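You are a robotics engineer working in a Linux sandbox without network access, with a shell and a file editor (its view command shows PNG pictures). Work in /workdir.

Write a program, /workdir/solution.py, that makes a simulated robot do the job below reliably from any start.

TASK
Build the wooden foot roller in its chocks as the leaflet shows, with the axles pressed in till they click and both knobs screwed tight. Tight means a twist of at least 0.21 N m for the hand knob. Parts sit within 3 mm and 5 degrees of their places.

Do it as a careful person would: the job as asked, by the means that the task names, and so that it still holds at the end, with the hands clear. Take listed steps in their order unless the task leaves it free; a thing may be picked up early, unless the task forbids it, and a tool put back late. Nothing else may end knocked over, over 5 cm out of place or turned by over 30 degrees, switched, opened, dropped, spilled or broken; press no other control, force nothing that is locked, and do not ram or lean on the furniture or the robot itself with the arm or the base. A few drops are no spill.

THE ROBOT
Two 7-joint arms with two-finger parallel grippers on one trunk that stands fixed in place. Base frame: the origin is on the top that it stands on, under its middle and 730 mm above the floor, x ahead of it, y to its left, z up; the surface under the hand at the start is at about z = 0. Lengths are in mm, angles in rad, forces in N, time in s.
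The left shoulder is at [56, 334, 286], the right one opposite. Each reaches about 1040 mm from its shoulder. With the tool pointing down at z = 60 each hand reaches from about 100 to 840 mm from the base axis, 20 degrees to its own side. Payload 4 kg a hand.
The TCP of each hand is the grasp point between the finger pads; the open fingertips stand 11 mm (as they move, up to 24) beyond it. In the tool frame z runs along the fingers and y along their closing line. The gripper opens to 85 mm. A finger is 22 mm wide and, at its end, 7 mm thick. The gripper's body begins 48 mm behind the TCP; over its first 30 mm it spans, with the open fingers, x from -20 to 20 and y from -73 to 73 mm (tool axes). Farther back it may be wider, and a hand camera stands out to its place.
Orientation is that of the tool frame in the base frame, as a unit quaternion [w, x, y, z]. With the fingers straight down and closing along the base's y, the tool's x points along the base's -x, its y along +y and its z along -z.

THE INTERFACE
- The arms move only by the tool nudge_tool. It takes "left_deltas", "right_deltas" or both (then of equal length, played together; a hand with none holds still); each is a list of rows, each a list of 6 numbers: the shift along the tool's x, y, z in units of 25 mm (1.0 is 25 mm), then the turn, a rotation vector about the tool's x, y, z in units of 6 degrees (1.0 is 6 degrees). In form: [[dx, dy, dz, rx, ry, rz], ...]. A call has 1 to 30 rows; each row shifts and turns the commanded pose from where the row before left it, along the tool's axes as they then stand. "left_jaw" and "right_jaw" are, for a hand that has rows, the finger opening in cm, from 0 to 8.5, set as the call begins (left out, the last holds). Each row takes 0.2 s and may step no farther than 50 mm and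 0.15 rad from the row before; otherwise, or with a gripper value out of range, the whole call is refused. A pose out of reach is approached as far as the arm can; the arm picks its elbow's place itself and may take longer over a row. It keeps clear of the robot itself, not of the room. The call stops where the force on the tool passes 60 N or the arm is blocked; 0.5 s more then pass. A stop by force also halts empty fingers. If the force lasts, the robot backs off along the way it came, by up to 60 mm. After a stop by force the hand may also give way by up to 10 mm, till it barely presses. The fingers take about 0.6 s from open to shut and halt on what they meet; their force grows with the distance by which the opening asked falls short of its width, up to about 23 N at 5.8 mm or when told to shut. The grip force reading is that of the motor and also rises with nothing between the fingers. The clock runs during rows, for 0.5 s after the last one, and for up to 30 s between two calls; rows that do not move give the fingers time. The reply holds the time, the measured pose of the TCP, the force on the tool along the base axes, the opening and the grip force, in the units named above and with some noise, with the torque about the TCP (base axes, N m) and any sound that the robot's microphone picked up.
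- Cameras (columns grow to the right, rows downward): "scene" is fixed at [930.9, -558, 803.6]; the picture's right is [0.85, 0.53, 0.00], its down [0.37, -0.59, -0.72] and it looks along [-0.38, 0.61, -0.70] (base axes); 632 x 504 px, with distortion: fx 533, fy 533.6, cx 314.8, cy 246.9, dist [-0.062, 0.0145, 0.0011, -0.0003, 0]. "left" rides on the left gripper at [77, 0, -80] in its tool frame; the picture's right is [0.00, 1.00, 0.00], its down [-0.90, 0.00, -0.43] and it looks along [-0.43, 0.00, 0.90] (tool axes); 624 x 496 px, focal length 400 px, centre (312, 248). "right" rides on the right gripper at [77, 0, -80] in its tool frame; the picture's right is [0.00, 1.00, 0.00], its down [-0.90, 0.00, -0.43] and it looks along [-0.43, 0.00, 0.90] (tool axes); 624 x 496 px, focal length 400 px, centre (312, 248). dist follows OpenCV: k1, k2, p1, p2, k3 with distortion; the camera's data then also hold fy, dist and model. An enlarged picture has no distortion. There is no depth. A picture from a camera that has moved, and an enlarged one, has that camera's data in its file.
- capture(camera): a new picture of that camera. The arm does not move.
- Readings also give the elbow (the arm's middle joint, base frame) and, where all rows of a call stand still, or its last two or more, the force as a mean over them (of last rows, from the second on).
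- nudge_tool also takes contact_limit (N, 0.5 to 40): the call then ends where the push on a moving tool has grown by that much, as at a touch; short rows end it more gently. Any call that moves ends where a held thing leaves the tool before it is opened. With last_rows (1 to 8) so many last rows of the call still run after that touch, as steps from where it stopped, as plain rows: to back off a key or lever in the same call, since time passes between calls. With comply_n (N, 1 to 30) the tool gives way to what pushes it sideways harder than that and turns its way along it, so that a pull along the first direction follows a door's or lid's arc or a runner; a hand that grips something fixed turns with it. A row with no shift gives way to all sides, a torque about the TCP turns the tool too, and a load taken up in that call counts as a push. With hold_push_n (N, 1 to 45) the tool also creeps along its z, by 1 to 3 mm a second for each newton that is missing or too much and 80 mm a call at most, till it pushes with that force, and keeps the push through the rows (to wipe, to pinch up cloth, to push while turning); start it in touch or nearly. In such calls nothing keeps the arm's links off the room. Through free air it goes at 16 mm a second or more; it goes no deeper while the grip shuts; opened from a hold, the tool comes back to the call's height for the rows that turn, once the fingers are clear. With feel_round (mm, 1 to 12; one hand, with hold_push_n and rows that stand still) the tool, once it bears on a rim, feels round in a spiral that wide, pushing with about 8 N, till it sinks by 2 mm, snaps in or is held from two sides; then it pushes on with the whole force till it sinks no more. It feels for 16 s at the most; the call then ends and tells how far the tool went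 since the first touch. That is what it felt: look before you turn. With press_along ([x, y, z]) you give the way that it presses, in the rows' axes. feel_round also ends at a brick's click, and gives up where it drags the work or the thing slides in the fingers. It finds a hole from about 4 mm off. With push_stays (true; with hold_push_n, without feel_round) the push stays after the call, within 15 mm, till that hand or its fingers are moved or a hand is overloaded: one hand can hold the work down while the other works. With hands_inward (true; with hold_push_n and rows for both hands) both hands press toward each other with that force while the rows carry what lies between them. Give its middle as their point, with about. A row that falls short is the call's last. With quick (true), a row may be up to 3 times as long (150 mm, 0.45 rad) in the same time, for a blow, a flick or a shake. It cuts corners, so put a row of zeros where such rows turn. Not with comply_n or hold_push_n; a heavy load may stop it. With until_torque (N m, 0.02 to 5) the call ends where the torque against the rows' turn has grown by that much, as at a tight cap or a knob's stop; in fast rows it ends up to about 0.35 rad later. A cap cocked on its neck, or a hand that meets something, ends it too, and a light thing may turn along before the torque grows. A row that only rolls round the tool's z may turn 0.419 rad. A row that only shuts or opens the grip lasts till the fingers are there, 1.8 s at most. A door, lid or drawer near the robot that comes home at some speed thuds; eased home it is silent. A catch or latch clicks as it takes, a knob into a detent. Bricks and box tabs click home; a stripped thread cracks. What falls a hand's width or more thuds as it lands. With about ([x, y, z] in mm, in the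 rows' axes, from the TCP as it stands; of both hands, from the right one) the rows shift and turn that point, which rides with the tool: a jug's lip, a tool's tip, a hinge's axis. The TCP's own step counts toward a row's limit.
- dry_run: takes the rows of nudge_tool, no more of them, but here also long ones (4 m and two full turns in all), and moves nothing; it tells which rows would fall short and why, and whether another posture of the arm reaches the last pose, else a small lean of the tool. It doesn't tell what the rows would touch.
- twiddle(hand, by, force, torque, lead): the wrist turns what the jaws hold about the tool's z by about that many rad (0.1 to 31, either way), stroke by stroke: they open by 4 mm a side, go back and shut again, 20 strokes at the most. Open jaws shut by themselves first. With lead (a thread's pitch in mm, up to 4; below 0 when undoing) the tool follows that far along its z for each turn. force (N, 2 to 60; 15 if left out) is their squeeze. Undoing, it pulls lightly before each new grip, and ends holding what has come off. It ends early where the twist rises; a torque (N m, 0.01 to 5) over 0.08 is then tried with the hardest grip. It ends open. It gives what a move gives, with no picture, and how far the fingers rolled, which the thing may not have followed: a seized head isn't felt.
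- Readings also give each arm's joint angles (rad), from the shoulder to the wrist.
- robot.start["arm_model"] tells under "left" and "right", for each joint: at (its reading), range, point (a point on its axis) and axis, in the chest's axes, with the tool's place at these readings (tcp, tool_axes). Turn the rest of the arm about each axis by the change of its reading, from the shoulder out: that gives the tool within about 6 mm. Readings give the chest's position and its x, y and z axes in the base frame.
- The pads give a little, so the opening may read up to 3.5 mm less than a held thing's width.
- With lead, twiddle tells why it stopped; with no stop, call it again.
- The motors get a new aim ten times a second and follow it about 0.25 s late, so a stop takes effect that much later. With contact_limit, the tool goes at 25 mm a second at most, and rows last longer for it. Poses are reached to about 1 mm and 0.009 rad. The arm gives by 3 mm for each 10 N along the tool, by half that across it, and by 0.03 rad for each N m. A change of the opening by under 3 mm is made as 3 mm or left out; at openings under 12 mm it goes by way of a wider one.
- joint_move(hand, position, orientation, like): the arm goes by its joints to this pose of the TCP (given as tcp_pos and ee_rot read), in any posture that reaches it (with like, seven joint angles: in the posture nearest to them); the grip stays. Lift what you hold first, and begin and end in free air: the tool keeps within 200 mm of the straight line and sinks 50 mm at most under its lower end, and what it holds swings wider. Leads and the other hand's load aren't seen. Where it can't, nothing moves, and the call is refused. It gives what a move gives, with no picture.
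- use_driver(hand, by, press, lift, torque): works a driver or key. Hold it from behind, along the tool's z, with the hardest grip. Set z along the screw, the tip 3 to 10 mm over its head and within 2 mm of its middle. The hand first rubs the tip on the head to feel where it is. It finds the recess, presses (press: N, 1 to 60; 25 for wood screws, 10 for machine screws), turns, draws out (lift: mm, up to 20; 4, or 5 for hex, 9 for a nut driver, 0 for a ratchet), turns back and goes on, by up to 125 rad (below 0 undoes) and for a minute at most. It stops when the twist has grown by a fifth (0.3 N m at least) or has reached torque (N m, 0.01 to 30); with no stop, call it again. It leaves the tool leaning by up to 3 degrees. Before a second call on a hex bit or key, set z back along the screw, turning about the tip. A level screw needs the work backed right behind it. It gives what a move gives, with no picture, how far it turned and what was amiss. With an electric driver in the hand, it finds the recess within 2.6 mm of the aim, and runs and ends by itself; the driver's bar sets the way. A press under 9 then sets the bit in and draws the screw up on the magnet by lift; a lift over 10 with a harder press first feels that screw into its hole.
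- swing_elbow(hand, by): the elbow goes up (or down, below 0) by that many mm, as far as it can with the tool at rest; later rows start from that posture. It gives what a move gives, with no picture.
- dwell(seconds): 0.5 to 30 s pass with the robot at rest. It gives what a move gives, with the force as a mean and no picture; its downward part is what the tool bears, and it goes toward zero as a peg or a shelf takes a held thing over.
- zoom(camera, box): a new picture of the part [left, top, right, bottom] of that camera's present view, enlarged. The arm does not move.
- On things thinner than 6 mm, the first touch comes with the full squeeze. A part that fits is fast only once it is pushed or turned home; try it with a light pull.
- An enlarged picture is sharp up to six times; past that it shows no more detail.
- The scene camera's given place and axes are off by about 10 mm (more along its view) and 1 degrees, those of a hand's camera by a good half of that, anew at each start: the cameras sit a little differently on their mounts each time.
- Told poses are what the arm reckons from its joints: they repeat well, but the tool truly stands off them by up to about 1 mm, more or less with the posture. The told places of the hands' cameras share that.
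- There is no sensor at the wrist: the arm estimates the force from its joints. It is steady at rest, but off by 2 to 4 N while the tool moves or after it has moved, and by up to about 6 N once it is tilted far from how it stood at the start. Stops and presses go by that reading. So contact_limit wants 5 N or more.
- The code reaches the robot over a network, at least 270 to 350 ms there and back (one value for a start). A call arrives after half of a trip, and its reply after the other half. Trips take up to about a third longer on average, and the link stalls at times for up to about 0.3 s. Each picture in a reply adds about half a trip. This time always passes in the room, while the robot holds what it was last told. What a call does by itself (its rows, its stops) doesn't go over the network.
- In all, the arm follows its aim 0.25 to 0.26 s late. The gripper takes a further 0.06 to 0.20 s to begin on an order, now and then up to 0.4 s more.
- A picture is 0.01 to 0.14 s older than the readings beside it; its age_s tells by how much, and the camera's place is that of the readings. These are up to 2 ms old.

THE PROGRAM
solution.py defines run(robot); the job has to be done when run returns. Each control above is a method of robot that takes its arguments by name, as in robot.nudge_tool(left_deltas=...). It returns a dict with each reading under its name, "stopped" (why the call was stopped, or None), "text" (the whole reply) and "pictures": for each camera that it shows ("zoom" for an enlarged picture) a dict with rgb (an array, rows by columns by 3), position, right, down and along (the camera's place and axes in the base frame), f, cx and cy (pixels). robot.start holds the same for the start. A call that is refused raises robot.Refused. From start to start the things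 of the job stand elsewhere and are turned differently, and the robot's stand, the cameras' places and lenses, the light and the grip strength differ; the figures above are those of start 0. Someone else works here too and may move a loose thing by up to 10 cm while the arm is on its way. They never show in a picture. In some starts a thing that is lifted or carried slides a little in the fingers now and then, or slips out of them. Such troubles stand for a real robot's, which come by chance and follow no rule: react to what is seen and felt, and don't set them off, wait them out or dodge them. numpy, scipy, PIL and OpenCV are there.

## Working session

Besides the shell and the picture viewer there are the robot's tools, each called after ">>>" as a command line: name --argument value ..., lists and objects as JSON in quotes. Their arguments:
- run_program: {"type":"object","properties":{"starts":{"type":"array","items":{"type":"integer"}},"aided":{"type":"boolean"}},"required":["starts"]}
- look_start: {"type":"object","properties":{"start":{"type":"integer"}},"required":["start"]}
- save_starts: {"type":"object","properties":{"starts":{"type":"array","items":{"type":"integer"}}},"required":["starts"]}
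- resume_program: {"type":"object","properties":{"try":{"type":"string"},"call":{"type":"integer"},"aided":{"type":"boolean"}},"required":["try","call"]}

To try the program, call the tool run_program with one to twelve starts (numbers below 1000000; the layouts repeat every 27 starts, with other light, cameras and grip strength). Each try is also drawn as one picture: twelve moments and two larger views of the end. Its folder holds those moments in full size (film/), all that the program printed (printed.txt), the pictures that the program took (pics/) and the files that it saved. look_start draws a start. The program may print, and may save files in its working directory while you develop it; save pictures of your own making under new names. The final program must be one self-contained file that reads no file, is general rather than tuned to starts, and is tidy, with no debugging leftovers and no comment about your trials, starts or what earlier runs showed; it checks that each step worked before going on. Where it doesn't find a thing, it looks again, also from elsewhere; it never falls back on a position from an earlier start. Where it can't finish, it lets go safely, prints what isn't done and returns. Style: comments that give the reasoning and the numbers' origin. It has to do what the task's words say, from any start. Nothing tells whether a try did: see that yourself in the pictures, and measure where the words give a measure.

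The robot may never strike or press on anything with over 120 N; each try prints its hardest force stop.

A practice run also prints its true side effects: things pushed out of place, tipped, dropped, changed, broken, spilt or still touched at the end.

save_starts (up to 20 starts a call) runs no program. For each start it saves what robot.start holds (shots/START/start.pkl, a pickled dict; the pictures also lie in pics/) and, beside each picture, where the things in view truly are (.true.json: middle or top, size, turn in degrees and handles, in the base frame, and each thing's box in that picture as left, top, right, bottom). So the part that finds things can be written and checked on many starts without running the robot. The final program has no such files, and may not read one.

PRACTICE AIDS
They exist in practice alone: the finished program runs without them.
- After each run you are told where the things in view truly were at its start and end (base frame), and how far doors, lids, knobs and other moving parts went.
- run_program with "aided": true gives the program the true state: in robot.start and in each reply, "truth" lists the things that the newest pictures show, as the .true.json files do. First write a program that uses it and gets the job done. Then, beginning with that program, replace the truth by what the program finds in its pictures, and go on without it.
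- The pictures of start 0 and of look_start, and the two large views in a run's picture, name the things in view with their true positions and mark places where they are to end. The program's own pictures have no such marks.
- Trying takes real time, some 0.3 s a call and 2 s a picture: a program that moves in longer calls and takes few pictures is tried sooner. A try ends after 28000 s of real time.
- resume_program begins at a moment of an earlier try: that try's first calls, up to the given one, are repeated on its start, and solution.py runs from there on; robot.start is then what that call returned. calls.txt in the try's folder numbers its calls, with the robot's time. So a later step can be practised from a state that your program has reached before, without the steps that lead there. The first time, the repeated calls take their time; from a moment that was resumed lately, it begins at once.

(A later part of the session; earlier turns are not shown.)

```bash
cd /workdir; cat src/00_head.py src/10_view.py
```

```text
"""Builds the wooden foot roller as its leaflet shows.

Lengths are in mm and angles in degrees, in the robot's base frame, unless a name or a comment says otherwise.
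"""
import collections
import functools
import itertools

import cv2
import numpy as np
from scipy import ndimage
from scipy.optimize import least_squares
from scipy.spatial.transform import Rotation

# ---------------------------------------------------------------------------
# The kit. Its sizes are measured from pictures; where things stand is found anew each time.
# ---------------------------------------------------------------------------

MAT_TOP = 12.0
MAT_SIZE = (856.0, 316.0)          # the chocks are screwed to the middle of the mat's board
CHOCKS_SIZE = (312.0, 74.0)
CHOCKS_TOP = 22.0
CHOCKS = (((0, -30), (312, 14)), ((-138, 0), (36, 74)), ((138, 0), (36, 74)))   # (along, ahead) and size: open in front
RAIL_SIZE = (284.0, 46.0)
RAIL_THICKNESS = 16.0
RAIL_TOP = MAT_TOP + RAIL_THICKNESS
PITCH = 40.0
AXLE_PLACES = (-80.0, -40.0, 0.0, 40.0, 80.0)
ROD_PLACE = 122.0
TOP_PLACES = (-ROD_PLACE,) + AXLE_PLACES + (ROD_PLACE,)
BASE_HOLE_RADIUS = 4.0
TOP_HOLE_RADIUS = 4.55
BORE_RADIUS = 4.3
ROD_TOP = 152.0
AXLE_TOP = 136.0                   # the same in the stand and, pressed home, in the rail
STAND_SIZE = (220.0, 37.0)
STAND_TOP = 36.0
STAND_HOLE_RADIUS = 4.4
STAND_PLACES = (-90.0, -45.0, 0.0, 45.0, 90.0)

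# The round parts, each with its radius and its length.
SIZES = {"ribbed": (16.0, 46.0), "studded": (16.0, 46.0), "waisted": (16.0, 46.0), "spacer": (10.0, 94.0),
         "knob": (16.0, 24.0), "axle": (4.0, 120.0)}
ONE_WAY_UP = ("knob", "axle")      # a knob's top is domed, an axle's tapered; the others fit either way
RIB_PITCH = 46.0 / 6

# The leaflet's steps 2 to 7. A slot is a kind of part, its place along the base rail and the height of its underside.
Slot = collections.namedtuple("Slot", "kind place bottom")
LOWER_ROLLERS = ("ribbed", "studded", "waisted", "studded", "ribbed")
UPPER_ROLLERS = ("studded", "ribbed", "waisted", "ribbed", "studded")
SPACER_TOP = RAIL_TOP + SIZES["spacer"][1]
STEPS = {
    "axles": [Slot("axle", place, AXLE_TOP - SIZES["axle"][1]) for place in AXLE_PLACES],
    "lower rollers": [Slot(kind, place, RAIL_TOP) for kind, place in zip(LOWER_ROLLERS, AXLE_PLACES)],
    "upper rollers": [Slot(kind, place, RAIL_TOP + SIZES[kind][1]) for kind, place in zip(UPPER_ROLLERS, AXLE_PLACES)],
    "spacers": [Slot("spacer", place, RAIL_TOP) for place in (-ROD_PLACE, ROD_PLACE)],
    "top rail": [Slot("rail", 0.0, SPACER_TOP)],
    "knobs": [Slot("knob", place, SPACER_TOP + RAIL_THICKNESS) for place in (-ROD_PLACE, ROD_PLACE)],
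}
KNOB_CUP = 6.7                     # how far a rod goes into a knob before their threads meet
THREAD_PITCH = 1.25                # M8

UP = np.array([0.0, 0.0, 1.0])
GREEN = 0.17   # log(green / red) is 0.2 to 0.45 on the mat, about 0 on the knobs and under 0 on all else

# ---------------------------------------------------------------------------
# The hand, in its tool frame
# ---------------------------------------------------------------------------

CAMERA_POS = np.array([77.0, 0.0, -79.4])
CAMERA_AXES = Rotation.from_euler("zy", [90, -25.48], degrees=True).as_matrix()   # right, down, along
PALM = 48.0                        # how far behind the TCP the body begins
WRIST = 310.0                      # how far behind the TCP the wrist bends
GRIP_DEPTH = 16.0                  # how far beyond the TCP the pads take a part: 8 mm short of their ends
SLIDE = 24.0                       # how far a part is allowed to have slid down in the fingers

# A bore finds its rod from 1 mm off. If it misses, it is tapped on at these offsets along and across the pads: a
# hexagonal net of 1.5 mm, nearest first, and longer along the pads, where the fingers don't centre a part.
TAPS = sorted(((1.5 * i + 0.75 * (j % 2), 1.3 * j) for i in range(-6, 7) for j in range(-3, 4)),
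              key=lambda tap: np.hypot(tap[0] / 2, tap[1]))[:45]


def fingertip(gap):
    """How far the fingertips stand beyond the TCP: they swing on 57 mm links, from 11 mm when wide open."""
    return float(np.sqrt(57.15 ** 2 - (gap / 2 - 5.1) ** 2) - 32.2)


def finger_hulls(gap):
    """The corners of the fingers and their links, as four convex pieces."""
    g, tip = gap / 2, fingertip(gap)
    knuckle = 60 + 0.155 * gap
    finger = [(11, g, tip), (11, g + 7, tip), (11, g + 15, tip - 36), (11, g, tip - 38)]
    links = [(13, g, tip - 38), (13, g + 15, tip - 36), (14, g + 32, tip - 42), (16, knuckle, -78), (20, 8, -78),
             (20, g - 2, tip - 46)]
    return [np.array([(sx * x, sy * y, z) for x, y, z in piece for sx in (-1, 1)], float)
            for piece in (finger, links) for sy in (-1, 1)]


# ---------------------------------------------------------------------------
# Pictures
# ---------------------------------------------------------------------------

def unit(degrees):
    """The level unit vector(s) at this bearing."""
    a = np.radians(degrees)
    return np.stack([np.cos(a), np.sin(a), np.zeros_like(a)], -1)


def bearing(v):
    return float(np.degrees(np.arctan2(v[1], v[0])))


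def level(v):
    """The level length of a vector."""
    return float(np.hypot(v[0], v[1]))


def at_height(p, z):
    return np.array([p[0], p[1], z], float)


def wrap(degrees, period=360.0):
    return (degrees + period / 2) % period - period / 2


def nearest_rotation(m):
    u, _, vt = np.linalg.svd(m)
    return u @ vt


class View:
    """One picture of a hand's camera, with the camera's corrected place."""

    def __init__(self, picture, tool_pos, gap, fix):
        self.rgb = np.asarray(picture["rgb"], np.float32)
        self.red = np.ascontiguousarray(self.rgb[..., 0])   # wood, paint and stain all reflect red best
        soft = cv2.GaussianBlur(self.rgb, (0, 0), 0.8) + 6.0
        self.green = np.log(soft[..., 1] / soft[..., 0])
        mat = soft[..., 1][self.green > GREEN]
        self.light = float(np.median(mat)) if mat.size > 2000 else 105.0   # the mat's green, as a yardstick for brightness
        self.told_rot = nearest_rotation(np.array([picture[k] for k in ("right", "down", "along")], float).T)
        self.told_pos = np.array(picture["position"], float)
        self.f = float(picture["f"])
        self.centre = np.array([picture["cx"], picture["cy"]], float)
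        # The camera's axes are told ten times finer than the tool's quaternion, so the tool's come from them.
        self.tool_rot = self.told_rot @ CAMERA_AXES.T
        self.tool_pos, self.gap = tool_pos, gap
        self.correct(fix)

    def correct(self, fix):
        """Applies the mount's error: a shift (mm) and a rotation vector (rad) in the camera's axes."""
        self.pos = self.told_pos + self.told_rot @ fix[:3]
        self.rot = self.told_rot @ Rotation.from_rotvec(fix[3:]).as_matrix()
        self._open = None

    def pixel(self, points):
        q = (np.asarray(points, float) - self.pos) @ self.rot
        return q[..., :2] / np.maximum(q[..., 2:], 1.0) * self.f + self.centre

    def ray(self, pixels):
        q = (np.asarray(pixels, float) - self.centre) / self.f
        return np.concatenate([q, np.ones_like(q[..., :1])], -1) @ self.rot.T

    def drop(self, point, z):
        """Where the line of sight through a point meets the height z."""
        d = np.asarray(point, float) - self.pos
        return self.pos + d * (z - self.pos[2]) / d[..., 2:]

    def sample(self, points, image):
        uv = self.pixel(points).astype(np.float32)
        grid = uv.reshape(-1, uv.shape[-2], 2) if uv.ndim > 1 else uv.reshape(1, 1, 2)
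        out = cv2.remap(image, grid, None, cv2.INTER_LINEAR, borderMode=cv2.BORDER_CONSTANT)
        return out.reshape(uv.shape[:-1] + image.shape[2:])

    def sees(self, points):
        """Whether points fall in the picture and clear of the hand's own fingers."""
        if self._open is None:
            mask = np.ones(self.red.shape, np.uint8)
            for corners in finger_hulls(self.gap):
                uv = self.pixel(self.tool_pos + corners @ self.tool_rot.T)
                cv2.fillConvexPoly(mask, cv2.convexHull(np.clip(uv, -1e4, 1e4).astype(np.int32)), 0)
            self._open = cv2.erode(mask, np.ones((7, 7), np.uint8)).astype(np.float32)
        return self.sample(points, self._open) > 0.99

    def mm_per_pixel(self, point):
        return float(np.linalg.norm(point - self.pos)) / self.f

    def plan(self, z, step=1.0, reach=480.0):
        """The points of a level grid at the height z that covers what the picture shows near the camera."""
        h, w = self.red.shape
        rays = self.ray([[0, 0], [w, 0], [w, h], [0, h]])
        rays[:, 2] = np.minimum(rays[:, 2], -0.05)
        xy = (rays * (z - self.pos[2]) / rays[:, 2:])[:, :2].clip(-reach, reach) + self.pos[:2]
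        x, y = np.meshgrid(*(np.arange(a, b + step, step) for a, b in zip(xy.min(0), xy.max(0))), indexing="ij")
        return np.dstack([x, y, np.full_like(x, z)])


def patch(centre, half, step=1.0):
    """The points of a level square grid round a point."""
    x, y = np.meshgrid(*[np.arange(-half, half + step, step)] * 2, indexing="ij")
    return np.dstack([x, y, 0 * x]) + centre


def peaks(score, least, apart):
    """The indices of a map's local maxima over a threshold, best first."""
    top = (score >= least) & (score >= ndimage.maximum_filter(score, apart))
    return sorted(zip(*np.nonzero(top)), key=lambda ij: -score[ij])


def dark_spots(view, grid, least=0.25):
    """The points of a 1 mm grid where something the size of a bore is darker than all round it, darkest first."""
    shade = np.log(view.sample(grid, view.red) + 8.0)
    inside = cv2.GaussianBlur(shade, (0, 0), 1.6)
    outside = cv2.GaussianBlur(shade, (0, 0), 1.2)
    ring = np.stack([np.roll(outside, np.rint(7 * u[:2]).astype(int), (0, 1)) for u in unit(np.arange(0, 360, 30))])
    # The second darkest of twelve places on the ring counts, so that a rod may cross it.
    score = (np.partition(ring, 1, axis=0)[1] - inside) * view.sees(grid)
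    return [grid[ij] for ij in peaks(score, least, 7)]


def fit_circle(view, centre, radius, slack=2.0, sign=1, gamma=1.0):
    """Fits a level circle to the edge round a dark spot (a bright one with sign -1).

    Gives its middle, its radius and the share of the rim that lies on it within half a pixel or 0.3 mm.
    """
    spokes = unit(np.arange(0, 360, 7.5))
    middle = np.array(centre, float)
    pixel = view.mm_per_pixel(middle)
    tolerance = max(0.3, 0.5 * pixel)
    fitted = radius
    for reach in (slack, 0.6 * slack, 0.4 * slack):
        steps = np.arange(max(radius - reach - 1, 0.2), radius + reach + 1, 0.05)
        profile = view.sample(middle + spokes[:, None] * steps[:, None], view.red) ** gamma
        slope = sign * ndimage.gaussian_filter1d(profile, 12 * pixel + 2, axis=1, order=1, mode="nearest")
        slope[:, np.abs(steps - radius) > reach + 0.3] = -np.inf
        edge = steps[slope.argmax(1)]
        terms = np.c_[spokes[:, :2], np.ones(len(spokes))]
        weight = np.ones(len(spokes))
        for _ in range(8):
            fit = np.linalg.lstsq(terms * weight[:, None], edge * weight, rcond=None)[0]
            miss = edge - terms @ fit
            weight = 1 / (1 + (miss / tolerance) ** 2)
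        middle[:2] += fit[:2]
        fitted = fit[2]
    return middle, float(fitted), float(np.mean(np.abs(miss) < tolerance))


# ---------------------------------------------------------------------------
# The rails, by their holes
# ---------------------------------------------------------------------------

class Rail:
    """The place of a rail or of the axles' stand: the middle of its top face and the bearing of its length."""

    def __init__(self, middle, angle):
        self.middle = np.array(middle, float)
        self.angle = 90 + wrap(angle - 90, 180)   # a rail is the same both ways round; its length points left

    def point(self, along, ahead=0.0, z=None):
        p = self.middle + along * unit(self.angle) + ahead * unit(self.angle - 90)
        return p if z is None else at_height(p, z)

    def local(self, points):
        """Gives (along, ahead) of points."""
        d = np.asarray(points) - self.middle
        return d @ unit(self.angle), d @ unit(self.angle - 90)

    def covers(self, points, size, margin=0.0):
        along, ahead = self.local(points)
        return (np.abs(along) < size[0] / 2 + margin) & (np.abs(ahead) < size[1] / 2 + margin)

    def corners(self, size, low, high):
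        return np.array([self.point(s * size[0] / 2, t * size[1] / 2, z) for s in (-1, 1) for t in (-1, 1) for z in (low, high)])

    @staticmethod
    def through(places, points):
        """The rail whose holes at these places along it lie nearest to the points."""
        slope, middle = np.polyfit(places, np.array(points), 1)
        way = unit(bearing(slope))
        return Rail(np.mean(points, 0) - np.mean(places) * way, bearing(slope))


def measure_hole(view, guess, radius, slack=2.0):
    """The middle of a hole of this radius in wood near the guess, or None."""
    if not view.sees(guess + (radius + 2) * unit(np.arange(0, 360, 45))).all():
        return None
    middle, fitted, share = fit_circle(view, guess, radius, slack)
    ring = view.sample(middle + (radius + 2) * unit(np.arange(0, 360, 30)), view.red)
    core = view.sample(middle + 0.4 * radius * unit(np.arange(0, 360, 60)), view.red)
    good = share > 0.85 and abs(fitted - radius) < 0.8 and core.mean() < 0.6 * np.median(ring)
    return middle if good else None


def hole_rows(view, z, radius):
    """Rows of holes 40 mm apart at the height z, each as a list of (whole pitches from its first, middle)."""
    holes = [measure_hole(view, spot, radius) for spot in dark_spots(view, view.plan(z))]
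    holes = np.array([h for h in holes if h is not None]).reshape(-1, 3)
    rows = {}
    for a, b in itertools.combinations(holes, 2):
        if abs(level(b - a) - PITCH) > 1.6:
            continue
        way = (b - a) / level(b - a)
        along, aside = (holes - a) @ way, np.cross(holes - a, way)[:, 2]
        count = np.rint(along / level(b - a))
        # The allowance grows with the distance, and takes in the outer holes' 2 mm wider pitch.
        on = (np.abs(aside) < 1 + 0.02 * np.abs(along)) & (np.abs(along - count * level(b - a)) < 2.5 + 0.02 * np.abs(along))
        members = np.nonzero(on & (np.abs(count) < 7))[0]
        members = members[np.argsort(count[members])]
        rows[frozenset(members)] = [(int(count[i] - count[members[0]]), holes[i]) for i in members]
    return sorted(rows.values(), key=len, reverse=True)


def find_base_rail(view):
    """The rail in the chocks: just five holes in a row, and the chocks' wood beside all its four corners."""
    for row in hole_rows(view, RAIL_TOP, BASE_HOLE_RADIUS):
        if [n for n, _ in row] == [0, 1, 2, 3, 4]:
            rail = Rail.through(AXLE_PLACES, [p for _, p in row])
            corners = np.array([rail.point(s, t, 22) for s in (-137, 137) for t in (-29, 29)])
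            if view.sees(corners).all() and (view.sample(corners, view.green) < GREEN / 2).all():
                return rail
    return None


def find_top_rail(view, z=RAIL_TOP):
    """The loose rail: seven holes in a row, of which the outer ones and three more must show."""
    for row in hole_rows(view, z, TOP_HOLE_RADIUS):
        if len(row) >= 5 and row[-1][0] == 6:
            return Rail.through([TOP_PLACES[n] for n, _ in row], [p for _, p in row])
    return None


def holes_near(view, rail, places, radius):
    """A rail's holes that show within half a pitch of where they are expected, by their places along it."""
    found = {}
    for place in places:
        for spot in dark_spots(view, patch(rail.point(place), 27)):
            middle = measure_hole(view, spot, radius) if level(spot - rail.point(place)) < 19 else None
            if middle is not None:
                found[place] = middle
    return found


def empty_holes(view, stand, places):
    """Those of the stand's holes that show empty.

    The dark foot of an axle may pass for a hole, but its shaft darkens the wood round it by a quarter or more.
    """
    rings = {place: view.sample(hole + 7.5 * unit(np.arange(0, 360, 15)), view.red)
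             for place, hole in holes_near(view, stand, places, STAND_HOLE_RADIUS).items()}
    return [place for place, ring in rings.items() if ring.min() > 0.83 * np.median(ring)]


def adjust_camera(views, rail, fix):
    """Solves for the camera's mounting error and the base rail's place together (a bundle adjustment).

    Gives the error, the rail, how many views showed three holes or more, and the misfit in pixels.
    """
    sightings = []
    for view in views:
        view.correct(fix)
        holes = holes_near(view, rail, AXLE_PLACES, BASE_HOLE_RADIUS)
        if len(holes) >= 3:
            sightings.append((view, list(holes), view.pixel(np.array(list(holes.values())))))
    if not sightings:
        return fix, rail, 0, np.inf

    def misfit(x):
        guess = Rail([x[6], x[7], RAIL_TOP], x[8])
        parts = [x[:3] / 25, x[3:6] / 0.045]   # a weak pull to the told mount: five times its stated error per pixel
        for view, places, pixels in sightings:
            view.correct(x[:6])
            parts.append((view.pixel(np.array([guess.point(s) for s in places])) - pixels).ravel())
        return np.concatenate(parts)

    x = least_squares(misfit, np.r_[fix, rail.middle[:2], rail.angle], loss="soft_l1", f_scale=0.4, x_scale="jac").x
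    error = float(np.sqrt(np.mean(misfit(x)[6:] ** 2)))
    return x[:6], Rail([x[6], x[7], RAIL_TOP], x[8]), len(sightings), error
```

```bash
cd /workdir; cat src/20_parts.py
```

```text
# ---------------------------------------------------------------------------
# The loose parts
# ---------------------------------------------------------------------------

class Part:
    """A round part: its kind, its middle and its axis, which points to the end that belongs on top."""

    def __init__(self, kind, middle, axis=UP):
        self.kind, self.middle, self.axis = kind, np.array(middle, float), axis
        self.radius, self.length = SIZES[kind]

    @property
    def upright(self):
        return self.axis[2] > 0.5

    @property
    def lying(self):
        return abs(self.axis[2]) < 0.5

    @property
    def top(self):
        return self.middle + UP * (self.radius if self.lying else self.length / 2)

    def extent(self, way):
        """How far it reaches from its middle in this direction."""
        return abs(self.axis @ way) * self.length / 2 + np.linalg.norm(np.cross(self.axis, way)) * self.radius

    def spine(self):
        """Points along its axis, from end to end."""
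        return self.middle + np.linspace(-0.5, 0.5, 13)[:, None] * self.length * self.axis


class Block:
    """Something solid: a level rectangle, widened all round by a radius and filled up to its top."""

    def __init__(self, place, size=(0.0, 0.0), radius=0.0):
        self.place, self.size, self.radius, self.top = place, size, radius, place.middle[2]

    @staticmethod
    def of(part):
        if part.lying:
            return Block(Rail(part.top, bearing(part.axis)), (part.length, 2 * part.radius))
        return Block(Rail(part.top, 0), radius=part.radius)

    def beside(self, points):
        along, ahead = np.abs(self.place.local(points))
        return np.hypot(np.maximum(along - self.size[0] / 2, 0), np.maximum(ahead - self.size[1] / 2, 0)) - self.radius

    def distance(self, points):
        return np.hypot(np.maximum(self.beside(points), 0), np.maximum(points[..., 2] - self.top, 0))

    def corners(self):
        return self.place.corners(np.add(self.size, 2 * self.radius + 2), MAT_TOP, self.top)


class Ground:
    """What a loose part may rest on: the table, the mat round the base rail, and the flat-topped bars on it."""

    def __init__(self, base, bars):
        self.base, self.bars = base, bars
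        self.levels = sorted({0.0, MAT_TOP} | {bar.top for bar in bars})

    def height(self, points, margin=0.0):
        mat = MAT_TOP * self.base.covers(points, MAT_SIZE, 5)
        return np.max([mat] + [bar.top * (bar.beside(points) <= margin) for bar in self.bars], 0)

    def is_near(self, point):
        """Whether a part may have got there from the mat. The table ends 43 mm ahead of it."""
        return self.base.covers(point, MAT_SIZE, 100) and self.base.local(point)[1] < MAT_SIZE[1] / 2 + 45

    def is_flat_under(self, part):
        """Whether a lying part lies level, and doesn't lean on an edge."""
        return np.ptp(self.height(part.spine(), part.radius / 4)) == 0

    def underside(self, part, along):
        """The height of a lying part's underside at a place along it: it bridges the pair of points that bear it highest."""
        heights, places = self.height(part.spine()), np.linspace(-0.5, 0.5, 13) * part.length
        slopes = [((heights[j] - heights[i]) / (places[j] - places[i]), i) for i in range(6) for j in range(7, 13)]
        slope, i = max(slopes, key=lambda line: heights[line[1]] - line[0] * places[line[1]])
        return max(heights[i] + slope * (along - places[i]), self.height(part.middle + along * part.axis))


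def rim(view, bore):
    """The radius at which most spokes from a bore cross an edge, and how strong that edge is."""
    steps = np.arange(6.5, 21, 0.25)
    profile = np.log(view.sample(bore + unit(np.arange(0, 360, 10))[:, None] * steps[:, None], view.rgb) + 8)
    slope = 4 * np.linalg.norm(ndimage.gaussian_filter1d(profile, 2.5, axis=1, order=1, mode="nearest"), axis=2)
    strength = np.percentile(ndimage.maximum_filter1d(slope, 7, axis=1), 45, axis=0) * (steps >= 8.5)
    return steps[strength.argmax()], strength.max()


def bores(view):
    """The tops of upright rollers and spacers, as (kind, a point on the line of sight).

    All are measured at the height of a roller's top, where a spacer's 10 mm rim looks like 11 to 13.
    A hole in a rail has no rim. The limits lie between the figures measured for each kind.
    """
    found = []
    for spot in dark_spots(view, view.plan(MAT_TOP + SIZES["ribbed"][1]), 0.3):
        bore, radius, share = fit_circle(view, spot, BORE_RADIUS)
        if share < 0.85 or not 3.5 < radius < 5.8 or not view.sees(bore + 9 * unit(np.arange(0, 360, 45))).all():
            continue
        red, green, blue = np.median(view.sample(bore + 7.8 * unit(np.arange(0, 360, 15)), view.rgb), 0) + 6
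        edge, strength = rim(view, bore)
        if strength < 0.1 or not 10.4 < edge < 18.5 or green > 1.05 * red or blue < 0.5 * green:
            continue
        if np.log(red / green) + 0.5 * np.log(red / view.light) > 0.58 and red > 1.4 * green:
            kind = "waisted"
        elif green < 1.35 * view.light:
            kind = "studded"
        else:
            kind = "ribbed" if edge > 14.5 else "spacer"
        found.append((kind, bore))
    return found


def painted(view, blocks, grid):
    """Which points of a grid the picture shows covered by these blocks."""
    mask = np.zeros(view.red.shape, np.uint8)
    for corners in (block.corners() for block in blocks):
        if ((corners - view.pos) @ view.rot[:, 2]).min() > 20:
            cv2.fillConvexPoly(mask, cv2.convexHull(np.clip(view.pixel(corners), -1e4, 1e4).astype(np.int32)), 255)
    return view.sample(grid, mask) > 127


def likeness(view, ground, grid, kind):
    """How like this kind's colour each point of a grid is, from 0 to 1. The limits lie between measured colours."""
    red, green, blue = np.moveaxis(cv2.GaussianBlur(view.sample(grid, view.rgb), (0, 0), 0.8) + 6, -1, 0)
    if kind == "waisted":
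        like = (red > 1.6 * green) & (blue > 0.6 * green)
    elif kind == "studded":
        like = (red > 1.03 * green) & (red < 1.75 * green) & (blue > 0.62 * green) & (red < 1.05 * view.light)
    elif kind == "knob":
        like = (red < 1.1 * green) & (red > 0.85 * green) & (green < 1.5 * view.light)
    elif kind == "axle":
        like = (red < 1.13 * green) & (red > 0.88 * green) & (blue > 0.89 * green) & (blue > 0.9 * view.light)
    else:   # bare wood is told well from the mat, and from the duller table; before a bar it counts as a half
        under = view.drop(grid, MAT_TOP)
        on_mat, table = (ground.base.covers(under, MAT_SIZE, margin) for margin in (-6, 36))
        table &= ~on_mat & view.sees(grid) & (red > green)
        like = (red > 0.95 * green) & (red < 1.6 * green) & (blue > 0.4 * green) & (red > 0.8 * view.light)
        beside = np.clip(((red - blue) / np.median((red - blue)[table]) - 1.05) / 0.3, 0, 1) if table.any() else 0.5
        like = like * np.where(painted(view, ground.bars, grid), 0.5, np.where(on_mat, 1.0, beside))
    return (like * view.sees(grid)).astype(np.float32)


def black_spots(view, ground):
    """The knobs, as points at half their height: blots of their size that are dark, and neither green nor brown."""
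    grid = view.plan(MAT_TOP + SIZES["knob"][1] / 2, 2.0)
    black = likeness(view, ground, grid, "knob") > 0
    reach = ndimage.distance_transform_edt(ndimage.binary_closing(black)) * 2.0
    found = []
    for ij in peaks(cv2.GaussianBlur(reach, (0, 0), 2), 8.0, 13):
        round_it = grid[ij] + max(30, 1.5 * reach[ij]) * unit(np.arange(0, 360, 15))
        still_black = ndimage.map_coordinates(black, ((round_it - grid[0, 0])[:, :2] / 2).T, order=0)
        if reach[ij] < 27 and still_black.mean() < 0.2 and view.sees(round_it).mean() > 0.7:
            found.append(("knob", grid[ij]))
    return found


def agreed_parts(views, ground, sightings, tolerance):
    """Upright parts that two views or more show at the same place, from (view, kind, point on the line of sight).

    The point is a part's top, or a knob's middle; its height follows from what the part stands on.
    """
    parts, sightings = [], list(sightings)
    while sightings:
        best = [], None, None
        for (view, kind, point), floor in itertools.product(sightings, ground.levels):
            length = SIZES[kind][1]
            z = floor + (length / 2 if kind == "knob" else length)
            place = view.drop(point, z)
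            if ground.height(place) == floor:
                near = [s for s in sightings if SIZES[s[1]] == SIZES[kind] and level(s[0].drop(s[2], z) - place) < tolerance]
                if len(near) > len(best[0]):
                    best = near, z, floor + length / 2
        near, z, half = best
        if len(near) < 2:
            break
        sightings = [s for s in sightings if not any(s is used for used in near)]
        kinds, place = [kind for _, kind, _ in near], np.median([v.drop(p, z) for v, _, p in near], 0)
        # A real part shows in every view that looks steeply down on it; a lying roller's end fools only a few.
        steep = sum(v.sees(place + 9 * unit(np.arange(0, 360, 45))).all() and level(v.pos - place) < 0.75 * (v.pos[2] - z)
                    for v in views)
        if len(near) >= min(0.75 * steep, 5) and all(level(place - part.middle) > 20 for part in parts):
            parts.append(Part(max(kinds, key=kinds.count), at_height(place, half)))
    return parts


def upright_parts(views, ground):
    """The loose rollers and spacers that stand, and the knobs however they rest; not what sits on an axle or a rod."""
    parts = (agreed_parts(views, ground, [(v, *found) for v in views for found in bores(v)], 3.5)
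             + agreed_parts(views, ground, [(v, *found) for v in views for found in black_spots(v, ground)], 7.0))
    return [part for part in parts if ground.is_near(part.middle)
            and all(level(part.middle - ground.base.point(place)) > 10 for place in TOP_PLACES)]


def fit_outline(views, corners, middle, reach=6.0):
    """Shifts and turns a convex thing on the mat, given by its corners, till its outline lies where the green ends.

    Gives the shift, the turn about `middle`, and the share of the outline in view that fits within 1 mm.
    """
    shift, turn, share = np.zeros(3), 0.0, 0.0
    top = corners[:, 2].max()
    for slack in (reach, reach, 3.0, 2.0, 1.5):
        placed = Rotation.from_euler("z", turn, degrees=True).apply(corners - middle) + middle + shift
        terms, misses, in_view = [], [], 0
        for view in views:
            hull = cv2.convexHull(view.drop(placed, top)[:, :2].astype(np.float32))[:, 0].astype(float)
            sides = np.roll(hull, -1, 0) - hull
            run = np.r_[0, np.cumsum(np.linalg.norm(sides, axis=1))]
            at = np.arange(0.5, run[-1], 1.5)
            side = np.searchsorted(run, at) - 1
            way = sides[side] / np.diff(run)[side, None]
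            points = np.c_[hull[side] + way * (at - run[side])[:, None], np.full(len(at), top)]
            outward = np.c_[way[:, 1], -way[:, 0], np.zeros(len(at))]
            steps = np.arange(-slack - 2, slack + 2.01, 0.1)
            line = points[:, None] + outward[:, None] * steps[:, None]
            profile, seen = view.sample(line, view.green), view.sees(line[:, [0, -1]]).all(1)
            slope = ndimage.gaussian_filter1d(np.clip(profile, -0.1, 0.3), 6, axis=1, order=1, mode="nearest")
            good = seen & (profile[:, 0] < GREEN) & (profile[:, -1] > GREEN)
            lever = np.cross(points - middle - shift, outward)[:, 2]
            terms.append(np.c_[outward[:, :2], np.radians(lever)][good])
            misses.append(steps[slope.argmax(1)][good])
            in_view += seen.sum()
        terms, misses = np.concatenate(terms), np.concatenate(misses)
        if len(misses) < 12:
            return shift, turn, 0.0
        # The fourth unknown lets the whole outline swell, as blur makes it; the last rows keep unseen ways at rest.
        terms = np.r_[np.c_[terms, np.ones(len(terms))], np.diag([0.3, 0.3, 0.3, 2.0])]
        misses, weight = np.r_[misses, np.zeros(4)], np.ones(len(terms))
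        for _ in range(10):
            fit = np.linalg.lstsq(terms * weight[:, None], misses * weight, rcond=None)[0]
            weight[:-4] = 1 / np.sqrt(1 + ((misses - terms @ fit)[:-4] / 0.5) ** 2)
        shift[:2] += fit[:2]
        turn += fit[2]
        share = np.sum(np.abs(misses - terms @ fit)[:-4] < 1.0) / in_view
    return shift, turn, float(share)


def bar_kernel(length, width, angle, step):
    """A level rectangle as weights that sum to one, on a grid of this step."""
    half = int(np.hypot(length, width) / 2 / step) + 1
    x, y = np.mgrid[-half:half + 1, -half:half + 1] * step
    along, across = x * unit(angle)[0] + y * unit(angle)[1], y * unit(angle)[0] - x * unit(angle)[1]
    weights = np.clip((length / 2 - np.abs(along)) / step + 0.5, 0, 1) * np.clip((width / 2 - np.abs(across)) / step + 0.5, 0, 1)
    return (weights / weights.sum()).astype(np.float32), along


def bar_mean(image, length, width, angle, step):
    return cv2.filter2D(image.astype(np.float32), -1, bar_kernel(length, width, angle, step)[0], borderType=cv2.BORDER_CONSTANT)


def mat_grid(base, z, step, margin=0.0):
    """A level grid over the mat, square to the base frame."""
    corners = base.corners(MAT_SIZE, z, z)
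    x, y = np.meshgrid(*(np.arange(a - margin, b + margin, step) for a, b in zip(corners.min(0)[:2], corners.max(0)[:2])),
                       indexing="ij")
    return np.dstack([x, y, np.full_like(x, z)])


def wood_map(views, grid):
    """The share of the views that show bright wood at each point of a grid."""
    seen = np.array([v.sees(grid) for v in views])
    wood = np.array([(v.sample(grid, v.green) < GREEN / 2) & (v.sample(grid, v.red) > 1.1 * v.light) for v in views])
    return (wood & seen).sum(0) / np.maximum(seen.sum(0), 1)


def find_bar(views, base, size, top, others):
    """The wooden bar of this size on the mat, away from the chocks and from other bars (each a place and a size)."""
    step = 3.0
    grid = mat_grid(base, top, step)
    wood = wood_map(views, grid) * base.covers(grid, MAT_SIZE, -3)
    for place, extent in [(base, CHOCKS_SIZE)] + others:
        wood[place.covers(grid, extent)] = 0
    best = 0.0, None
    for angle in np.arange(0, 180, 3.0):
        inside, wider = (bar_mean(wood, size[0] + extra, size[1] + extra, angle, step) for extra in (0, 30))
        score = inside - 0.5 * (wider * (size[0] + 30) * (size[1] + 30) / (size[0] * size[1]) - inside)
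        ij = np.unravel_index(score.argmax(), score.shape)
        if score[ij] > best[0]:
            best = score[ij], Rail(grid[ij], angle)
    return refine_bar(views, best[1], size) if best[0] > 0.6 else None


def refine_bar(views, bar, size):
    """The bar's place from its outline, or None if it isn't where it was thought to be."""
    shift, turn, share = fit_outline(views, bar.corners(size, MAT_TOP, bar.middle[2]), bar.middle)
    return Rail(bar.middle + shift, bar.angle + turn) if share > 0.3 else None


def sight_upright(view, part):
    """An upright roller or spacer as a close picture shows it, within 12 mm of where it is thought to be; else None."""
    for spot in dark_spots(view, patch(part.top, 22)):
        bore, radius, share = fit_circle(view, spot, BORE_RADIUS)
        if level(bore - part.top) < 12 and share > 0.75 and abs(radius - BORE_RADIUS) < 0.8:
            return Part(part.kind, at_height(bore, part.middle[2]))
    return None


def ribs(shade, angle, step):
    """How purely (0 to 1) and how strongly a lying ribbed roller's outline holds stripes that end at its sides."""
    window, along = bar_kernel(SIZES["ribbed"][1], 26, angle, step)
    ripple = shade - bar_mean(shade, RIB_PITCH, step, angle, step)
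    tone = sum(cv2.filter2D(ripple, -1, (window * wave(2 * np.pi * along / RIB_PITCH)).astype(np.float32)) ** 2
               for wave in (np.cos, np.sin))
    beside = np.minimum(*(ndimage.shift(tone, s * 32 / step * unit(angle + 90)[:2], order=1) for s in (-1, 1)))
    return np.sqrt(2 * np.maximum(tone - beside, 0) / (cv2.filter2D(ripple ** 2, -1, window) + 0.015 ** 2)), np.sqrt(tone)


def lying_spots(view, ground, kind, blocks, near=None):
    """Parts of this kind that lie on their side, as (score, part), best first, leaving out what the blocks cover.

    Without `near` the whole picture is searched coarsely, else 30 mm round that point finely.
    """
    radius, length = SIZES[kind]
    width = 5.0 if kind == "axle" else 2 * radius   # an axle's flanks mirror what it lies on
    if near is None:
        step, turn = 1.5, min(10, 500 / length)
        grid = view.plan(MAT_TOP + radius, step, 250)
    else:
        step, turn = 1.0, min(3, 150 / length)
        grid = patch(near, length / 2 + 60)
    seen = view.sees(grid)
    free = seen & ~painted(view, blocks, grid)
    like = likeness(view, ground, grid, kind) * free
    shade = np.log(view.sample(grid, view.red) + 8)
    maybe = np.maximum(like, ~seen)
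    angles, scores, tones = np.arange(0, 180, turn), [], []
    for angle in angles:
        inside = bar_mean(like, length, width, angle, step)
        share = width * length / ((width + 14) * (length + 14))
        scores.append(inside - (bar_mean(maybe, length + 14, width + 14, angle, step) - share * inside) / (1 - share))
        if kind == "axle":   # the pale edge of a sheet runs on beyond the ends
            scores[-1] -= 3 * bar_mean(maybe, 1.4 * length, width, angle, step) - 3 * inside / 1.4
        if kind == "ribbed":
            tones.append(np.multiply(ribs(shade, angle, step), bar_mean(free, length, width, angle, step) > 0.8))
    if kind == "ribbed":   # before wood only its ribs show it, strongest over its middle; the bars' edges mimic them
        purity, strength = np.moveaxis(tones, 1, 0)
        strongest = ndimage.maximum_filter(strength.max(0), int(40 / step)) + 1e-6
        scores = np.maximum(scores, purity * strength / strongest - 0.15 * painted(view, ground.bars, grid))
    best, best_angle = np.max(scores, 0), angles[np.argmax(scores, 0)]
    found = []
    for ij in peaks(best, 0.5, int(30 / step)):
        middle = view.drop(grid[ij], ground.height(grid[ij]) + radius)
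        if ground.is_near(middle) and (near is None or level(middle - near) < 30):
            found.append((float(best[ij]), Part(kind, middle, unit(best_angle[ij]))))
    return found


def lying_parts(views, ground, kind, blocks, count, doubted):
    """Up to so many lying parts of this kind: those on which most views agree best.

    Far behind the mat the leaflet's drawings may mimic them, so such places count less, as do those tried in vain.
    """
    spots = [spot for view in views for spot in lying_spots(view, ground, kind, blocks)]

    def support(part):
        return sum(score - 0.45 for score, other in spots
                   if level(other.middle - part.middle) < 14 and abs(other.axis @ part.axis) > 0.9)

    def merit(spot):
        score, part = spot
        doubts = sum(level(place - part.middle) < 25 for place in doubted) + 2 * (not ground.base.covers(part.middle, MAT_SIZE, 50))
        return (score + support(part)) / 2 ** doubts

    parts = []
    for _, part in sorted(spots, key=merit, reverse=True):
        if support(part) > 0.15 and all(Block.of(other).beside(part.middle) > 0.8 * part.radius for other in parts):
            parts.append(part)
    return parts[:count]


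def pointed(view, ground, part):
    """A lying axle or knob with its axis turned to its top: its outline ends abruptly at the other, flat end."""
    along, across = np.mgrid[-8:8.1:0.25, -part.radius - 3:part.radius + 3.1:0.25]
    ends = []
    for way in (part.axis, -part.axis):
        grid = part.middle + (along[..., None] - part.length / 2) * way + across[..., None] * np.cross(UP, way)
        rise = ndimage.gaussian_filter1d(likeness(view, ground, grid, part.kind).sum(1), 3, order=1, mode="nearest")
        ends.append((rise.max(), along[rise.argmax(), 0], way))
    _, shift, way = max(ends, key=lambda end: end[0])
    return Part(part.kind, part.middle + shift * way, way)


def sight_lying(view, ground, part, blocks):
    """A lying part as a picture from straight above shows it, as (score, part); else (0, None)."""
    spots = lying_spots(view, ground, part.kind, blocks, part.middle)
    if not spots:
        return 0.0, None
    score, seen = spots[0]
    if part.kind in ONE_WAY_UP:
        return score, pointed(view, ground, seen)
    return score, Part(part.kind, seen.middle, seen.axis * np.copysign(1, seen.axis @ part.axis))


def sight_knob(view, ground, part):
    """A knob from straight above: a rectangle if it lies, else a disc, with a black middle if it is upside down."""
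    step, floor = 0.5, ground.height(part.middle)
    grid = patch(at_height(part.middle, floor + part.length - 3), 50, step)   # at the height of its dome's rim
    spokes = np.hypot(*np.mgrid[-46:47, -46:47]) * step
    disc, ring = spokes < 15.5, (spokes >= 15.5) & (spokes < 22.5)
    score = cv2.filter2D(likeness(view, ground, grid, "knob"), -1, (disc / disc.sum() - ring / ring.sum()).astype(np.float32))
    ij = np.unravel_index(score.argmax(), score.shape)
    as_lying, lying = sight_lying(view, ground, part, [])
    if score[ij] < max(as_lying, 0.6):
        return lying
    core, face = (np.median(view.sample(grid[ij] + r * unit(np.arange(0, 360, 30)), view.red)) for r in (2, 9))
    return Part("knob", at_height(grid[ij], floor + part.length / 2), UP if core > 0.6 * face else -UP)


def held_tip(view, depth):
    """How far along the tool's x a held axle's tip is, given how far beyond the TCP it is; None if it doesn't show.

    The near half of its rim ends its outline. That edge measures 0.3 or more in log colour, and others mostly under 0.2.
    """
    offsets, arc = np.arange(-14, 14.1, 0.25), unit(np.arange(-75, 76, 15))
    middles = offsets[:, None, None] * [1, 0, 0] + [0, 0, depth]
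    inner, outer = (np.log(view.sample(view.tool_pos + (middles + radius * arc) @ view.tool_rot.T, view.rgb) + 8)
                    for radius in (3.2, 4.6))
    edge = np.percentile(np.linalg.norm(inner - outer, axis=2), 30, axis=1)
    return offsets[edge.argmax()] if edge.max() > 0.25 else None
```

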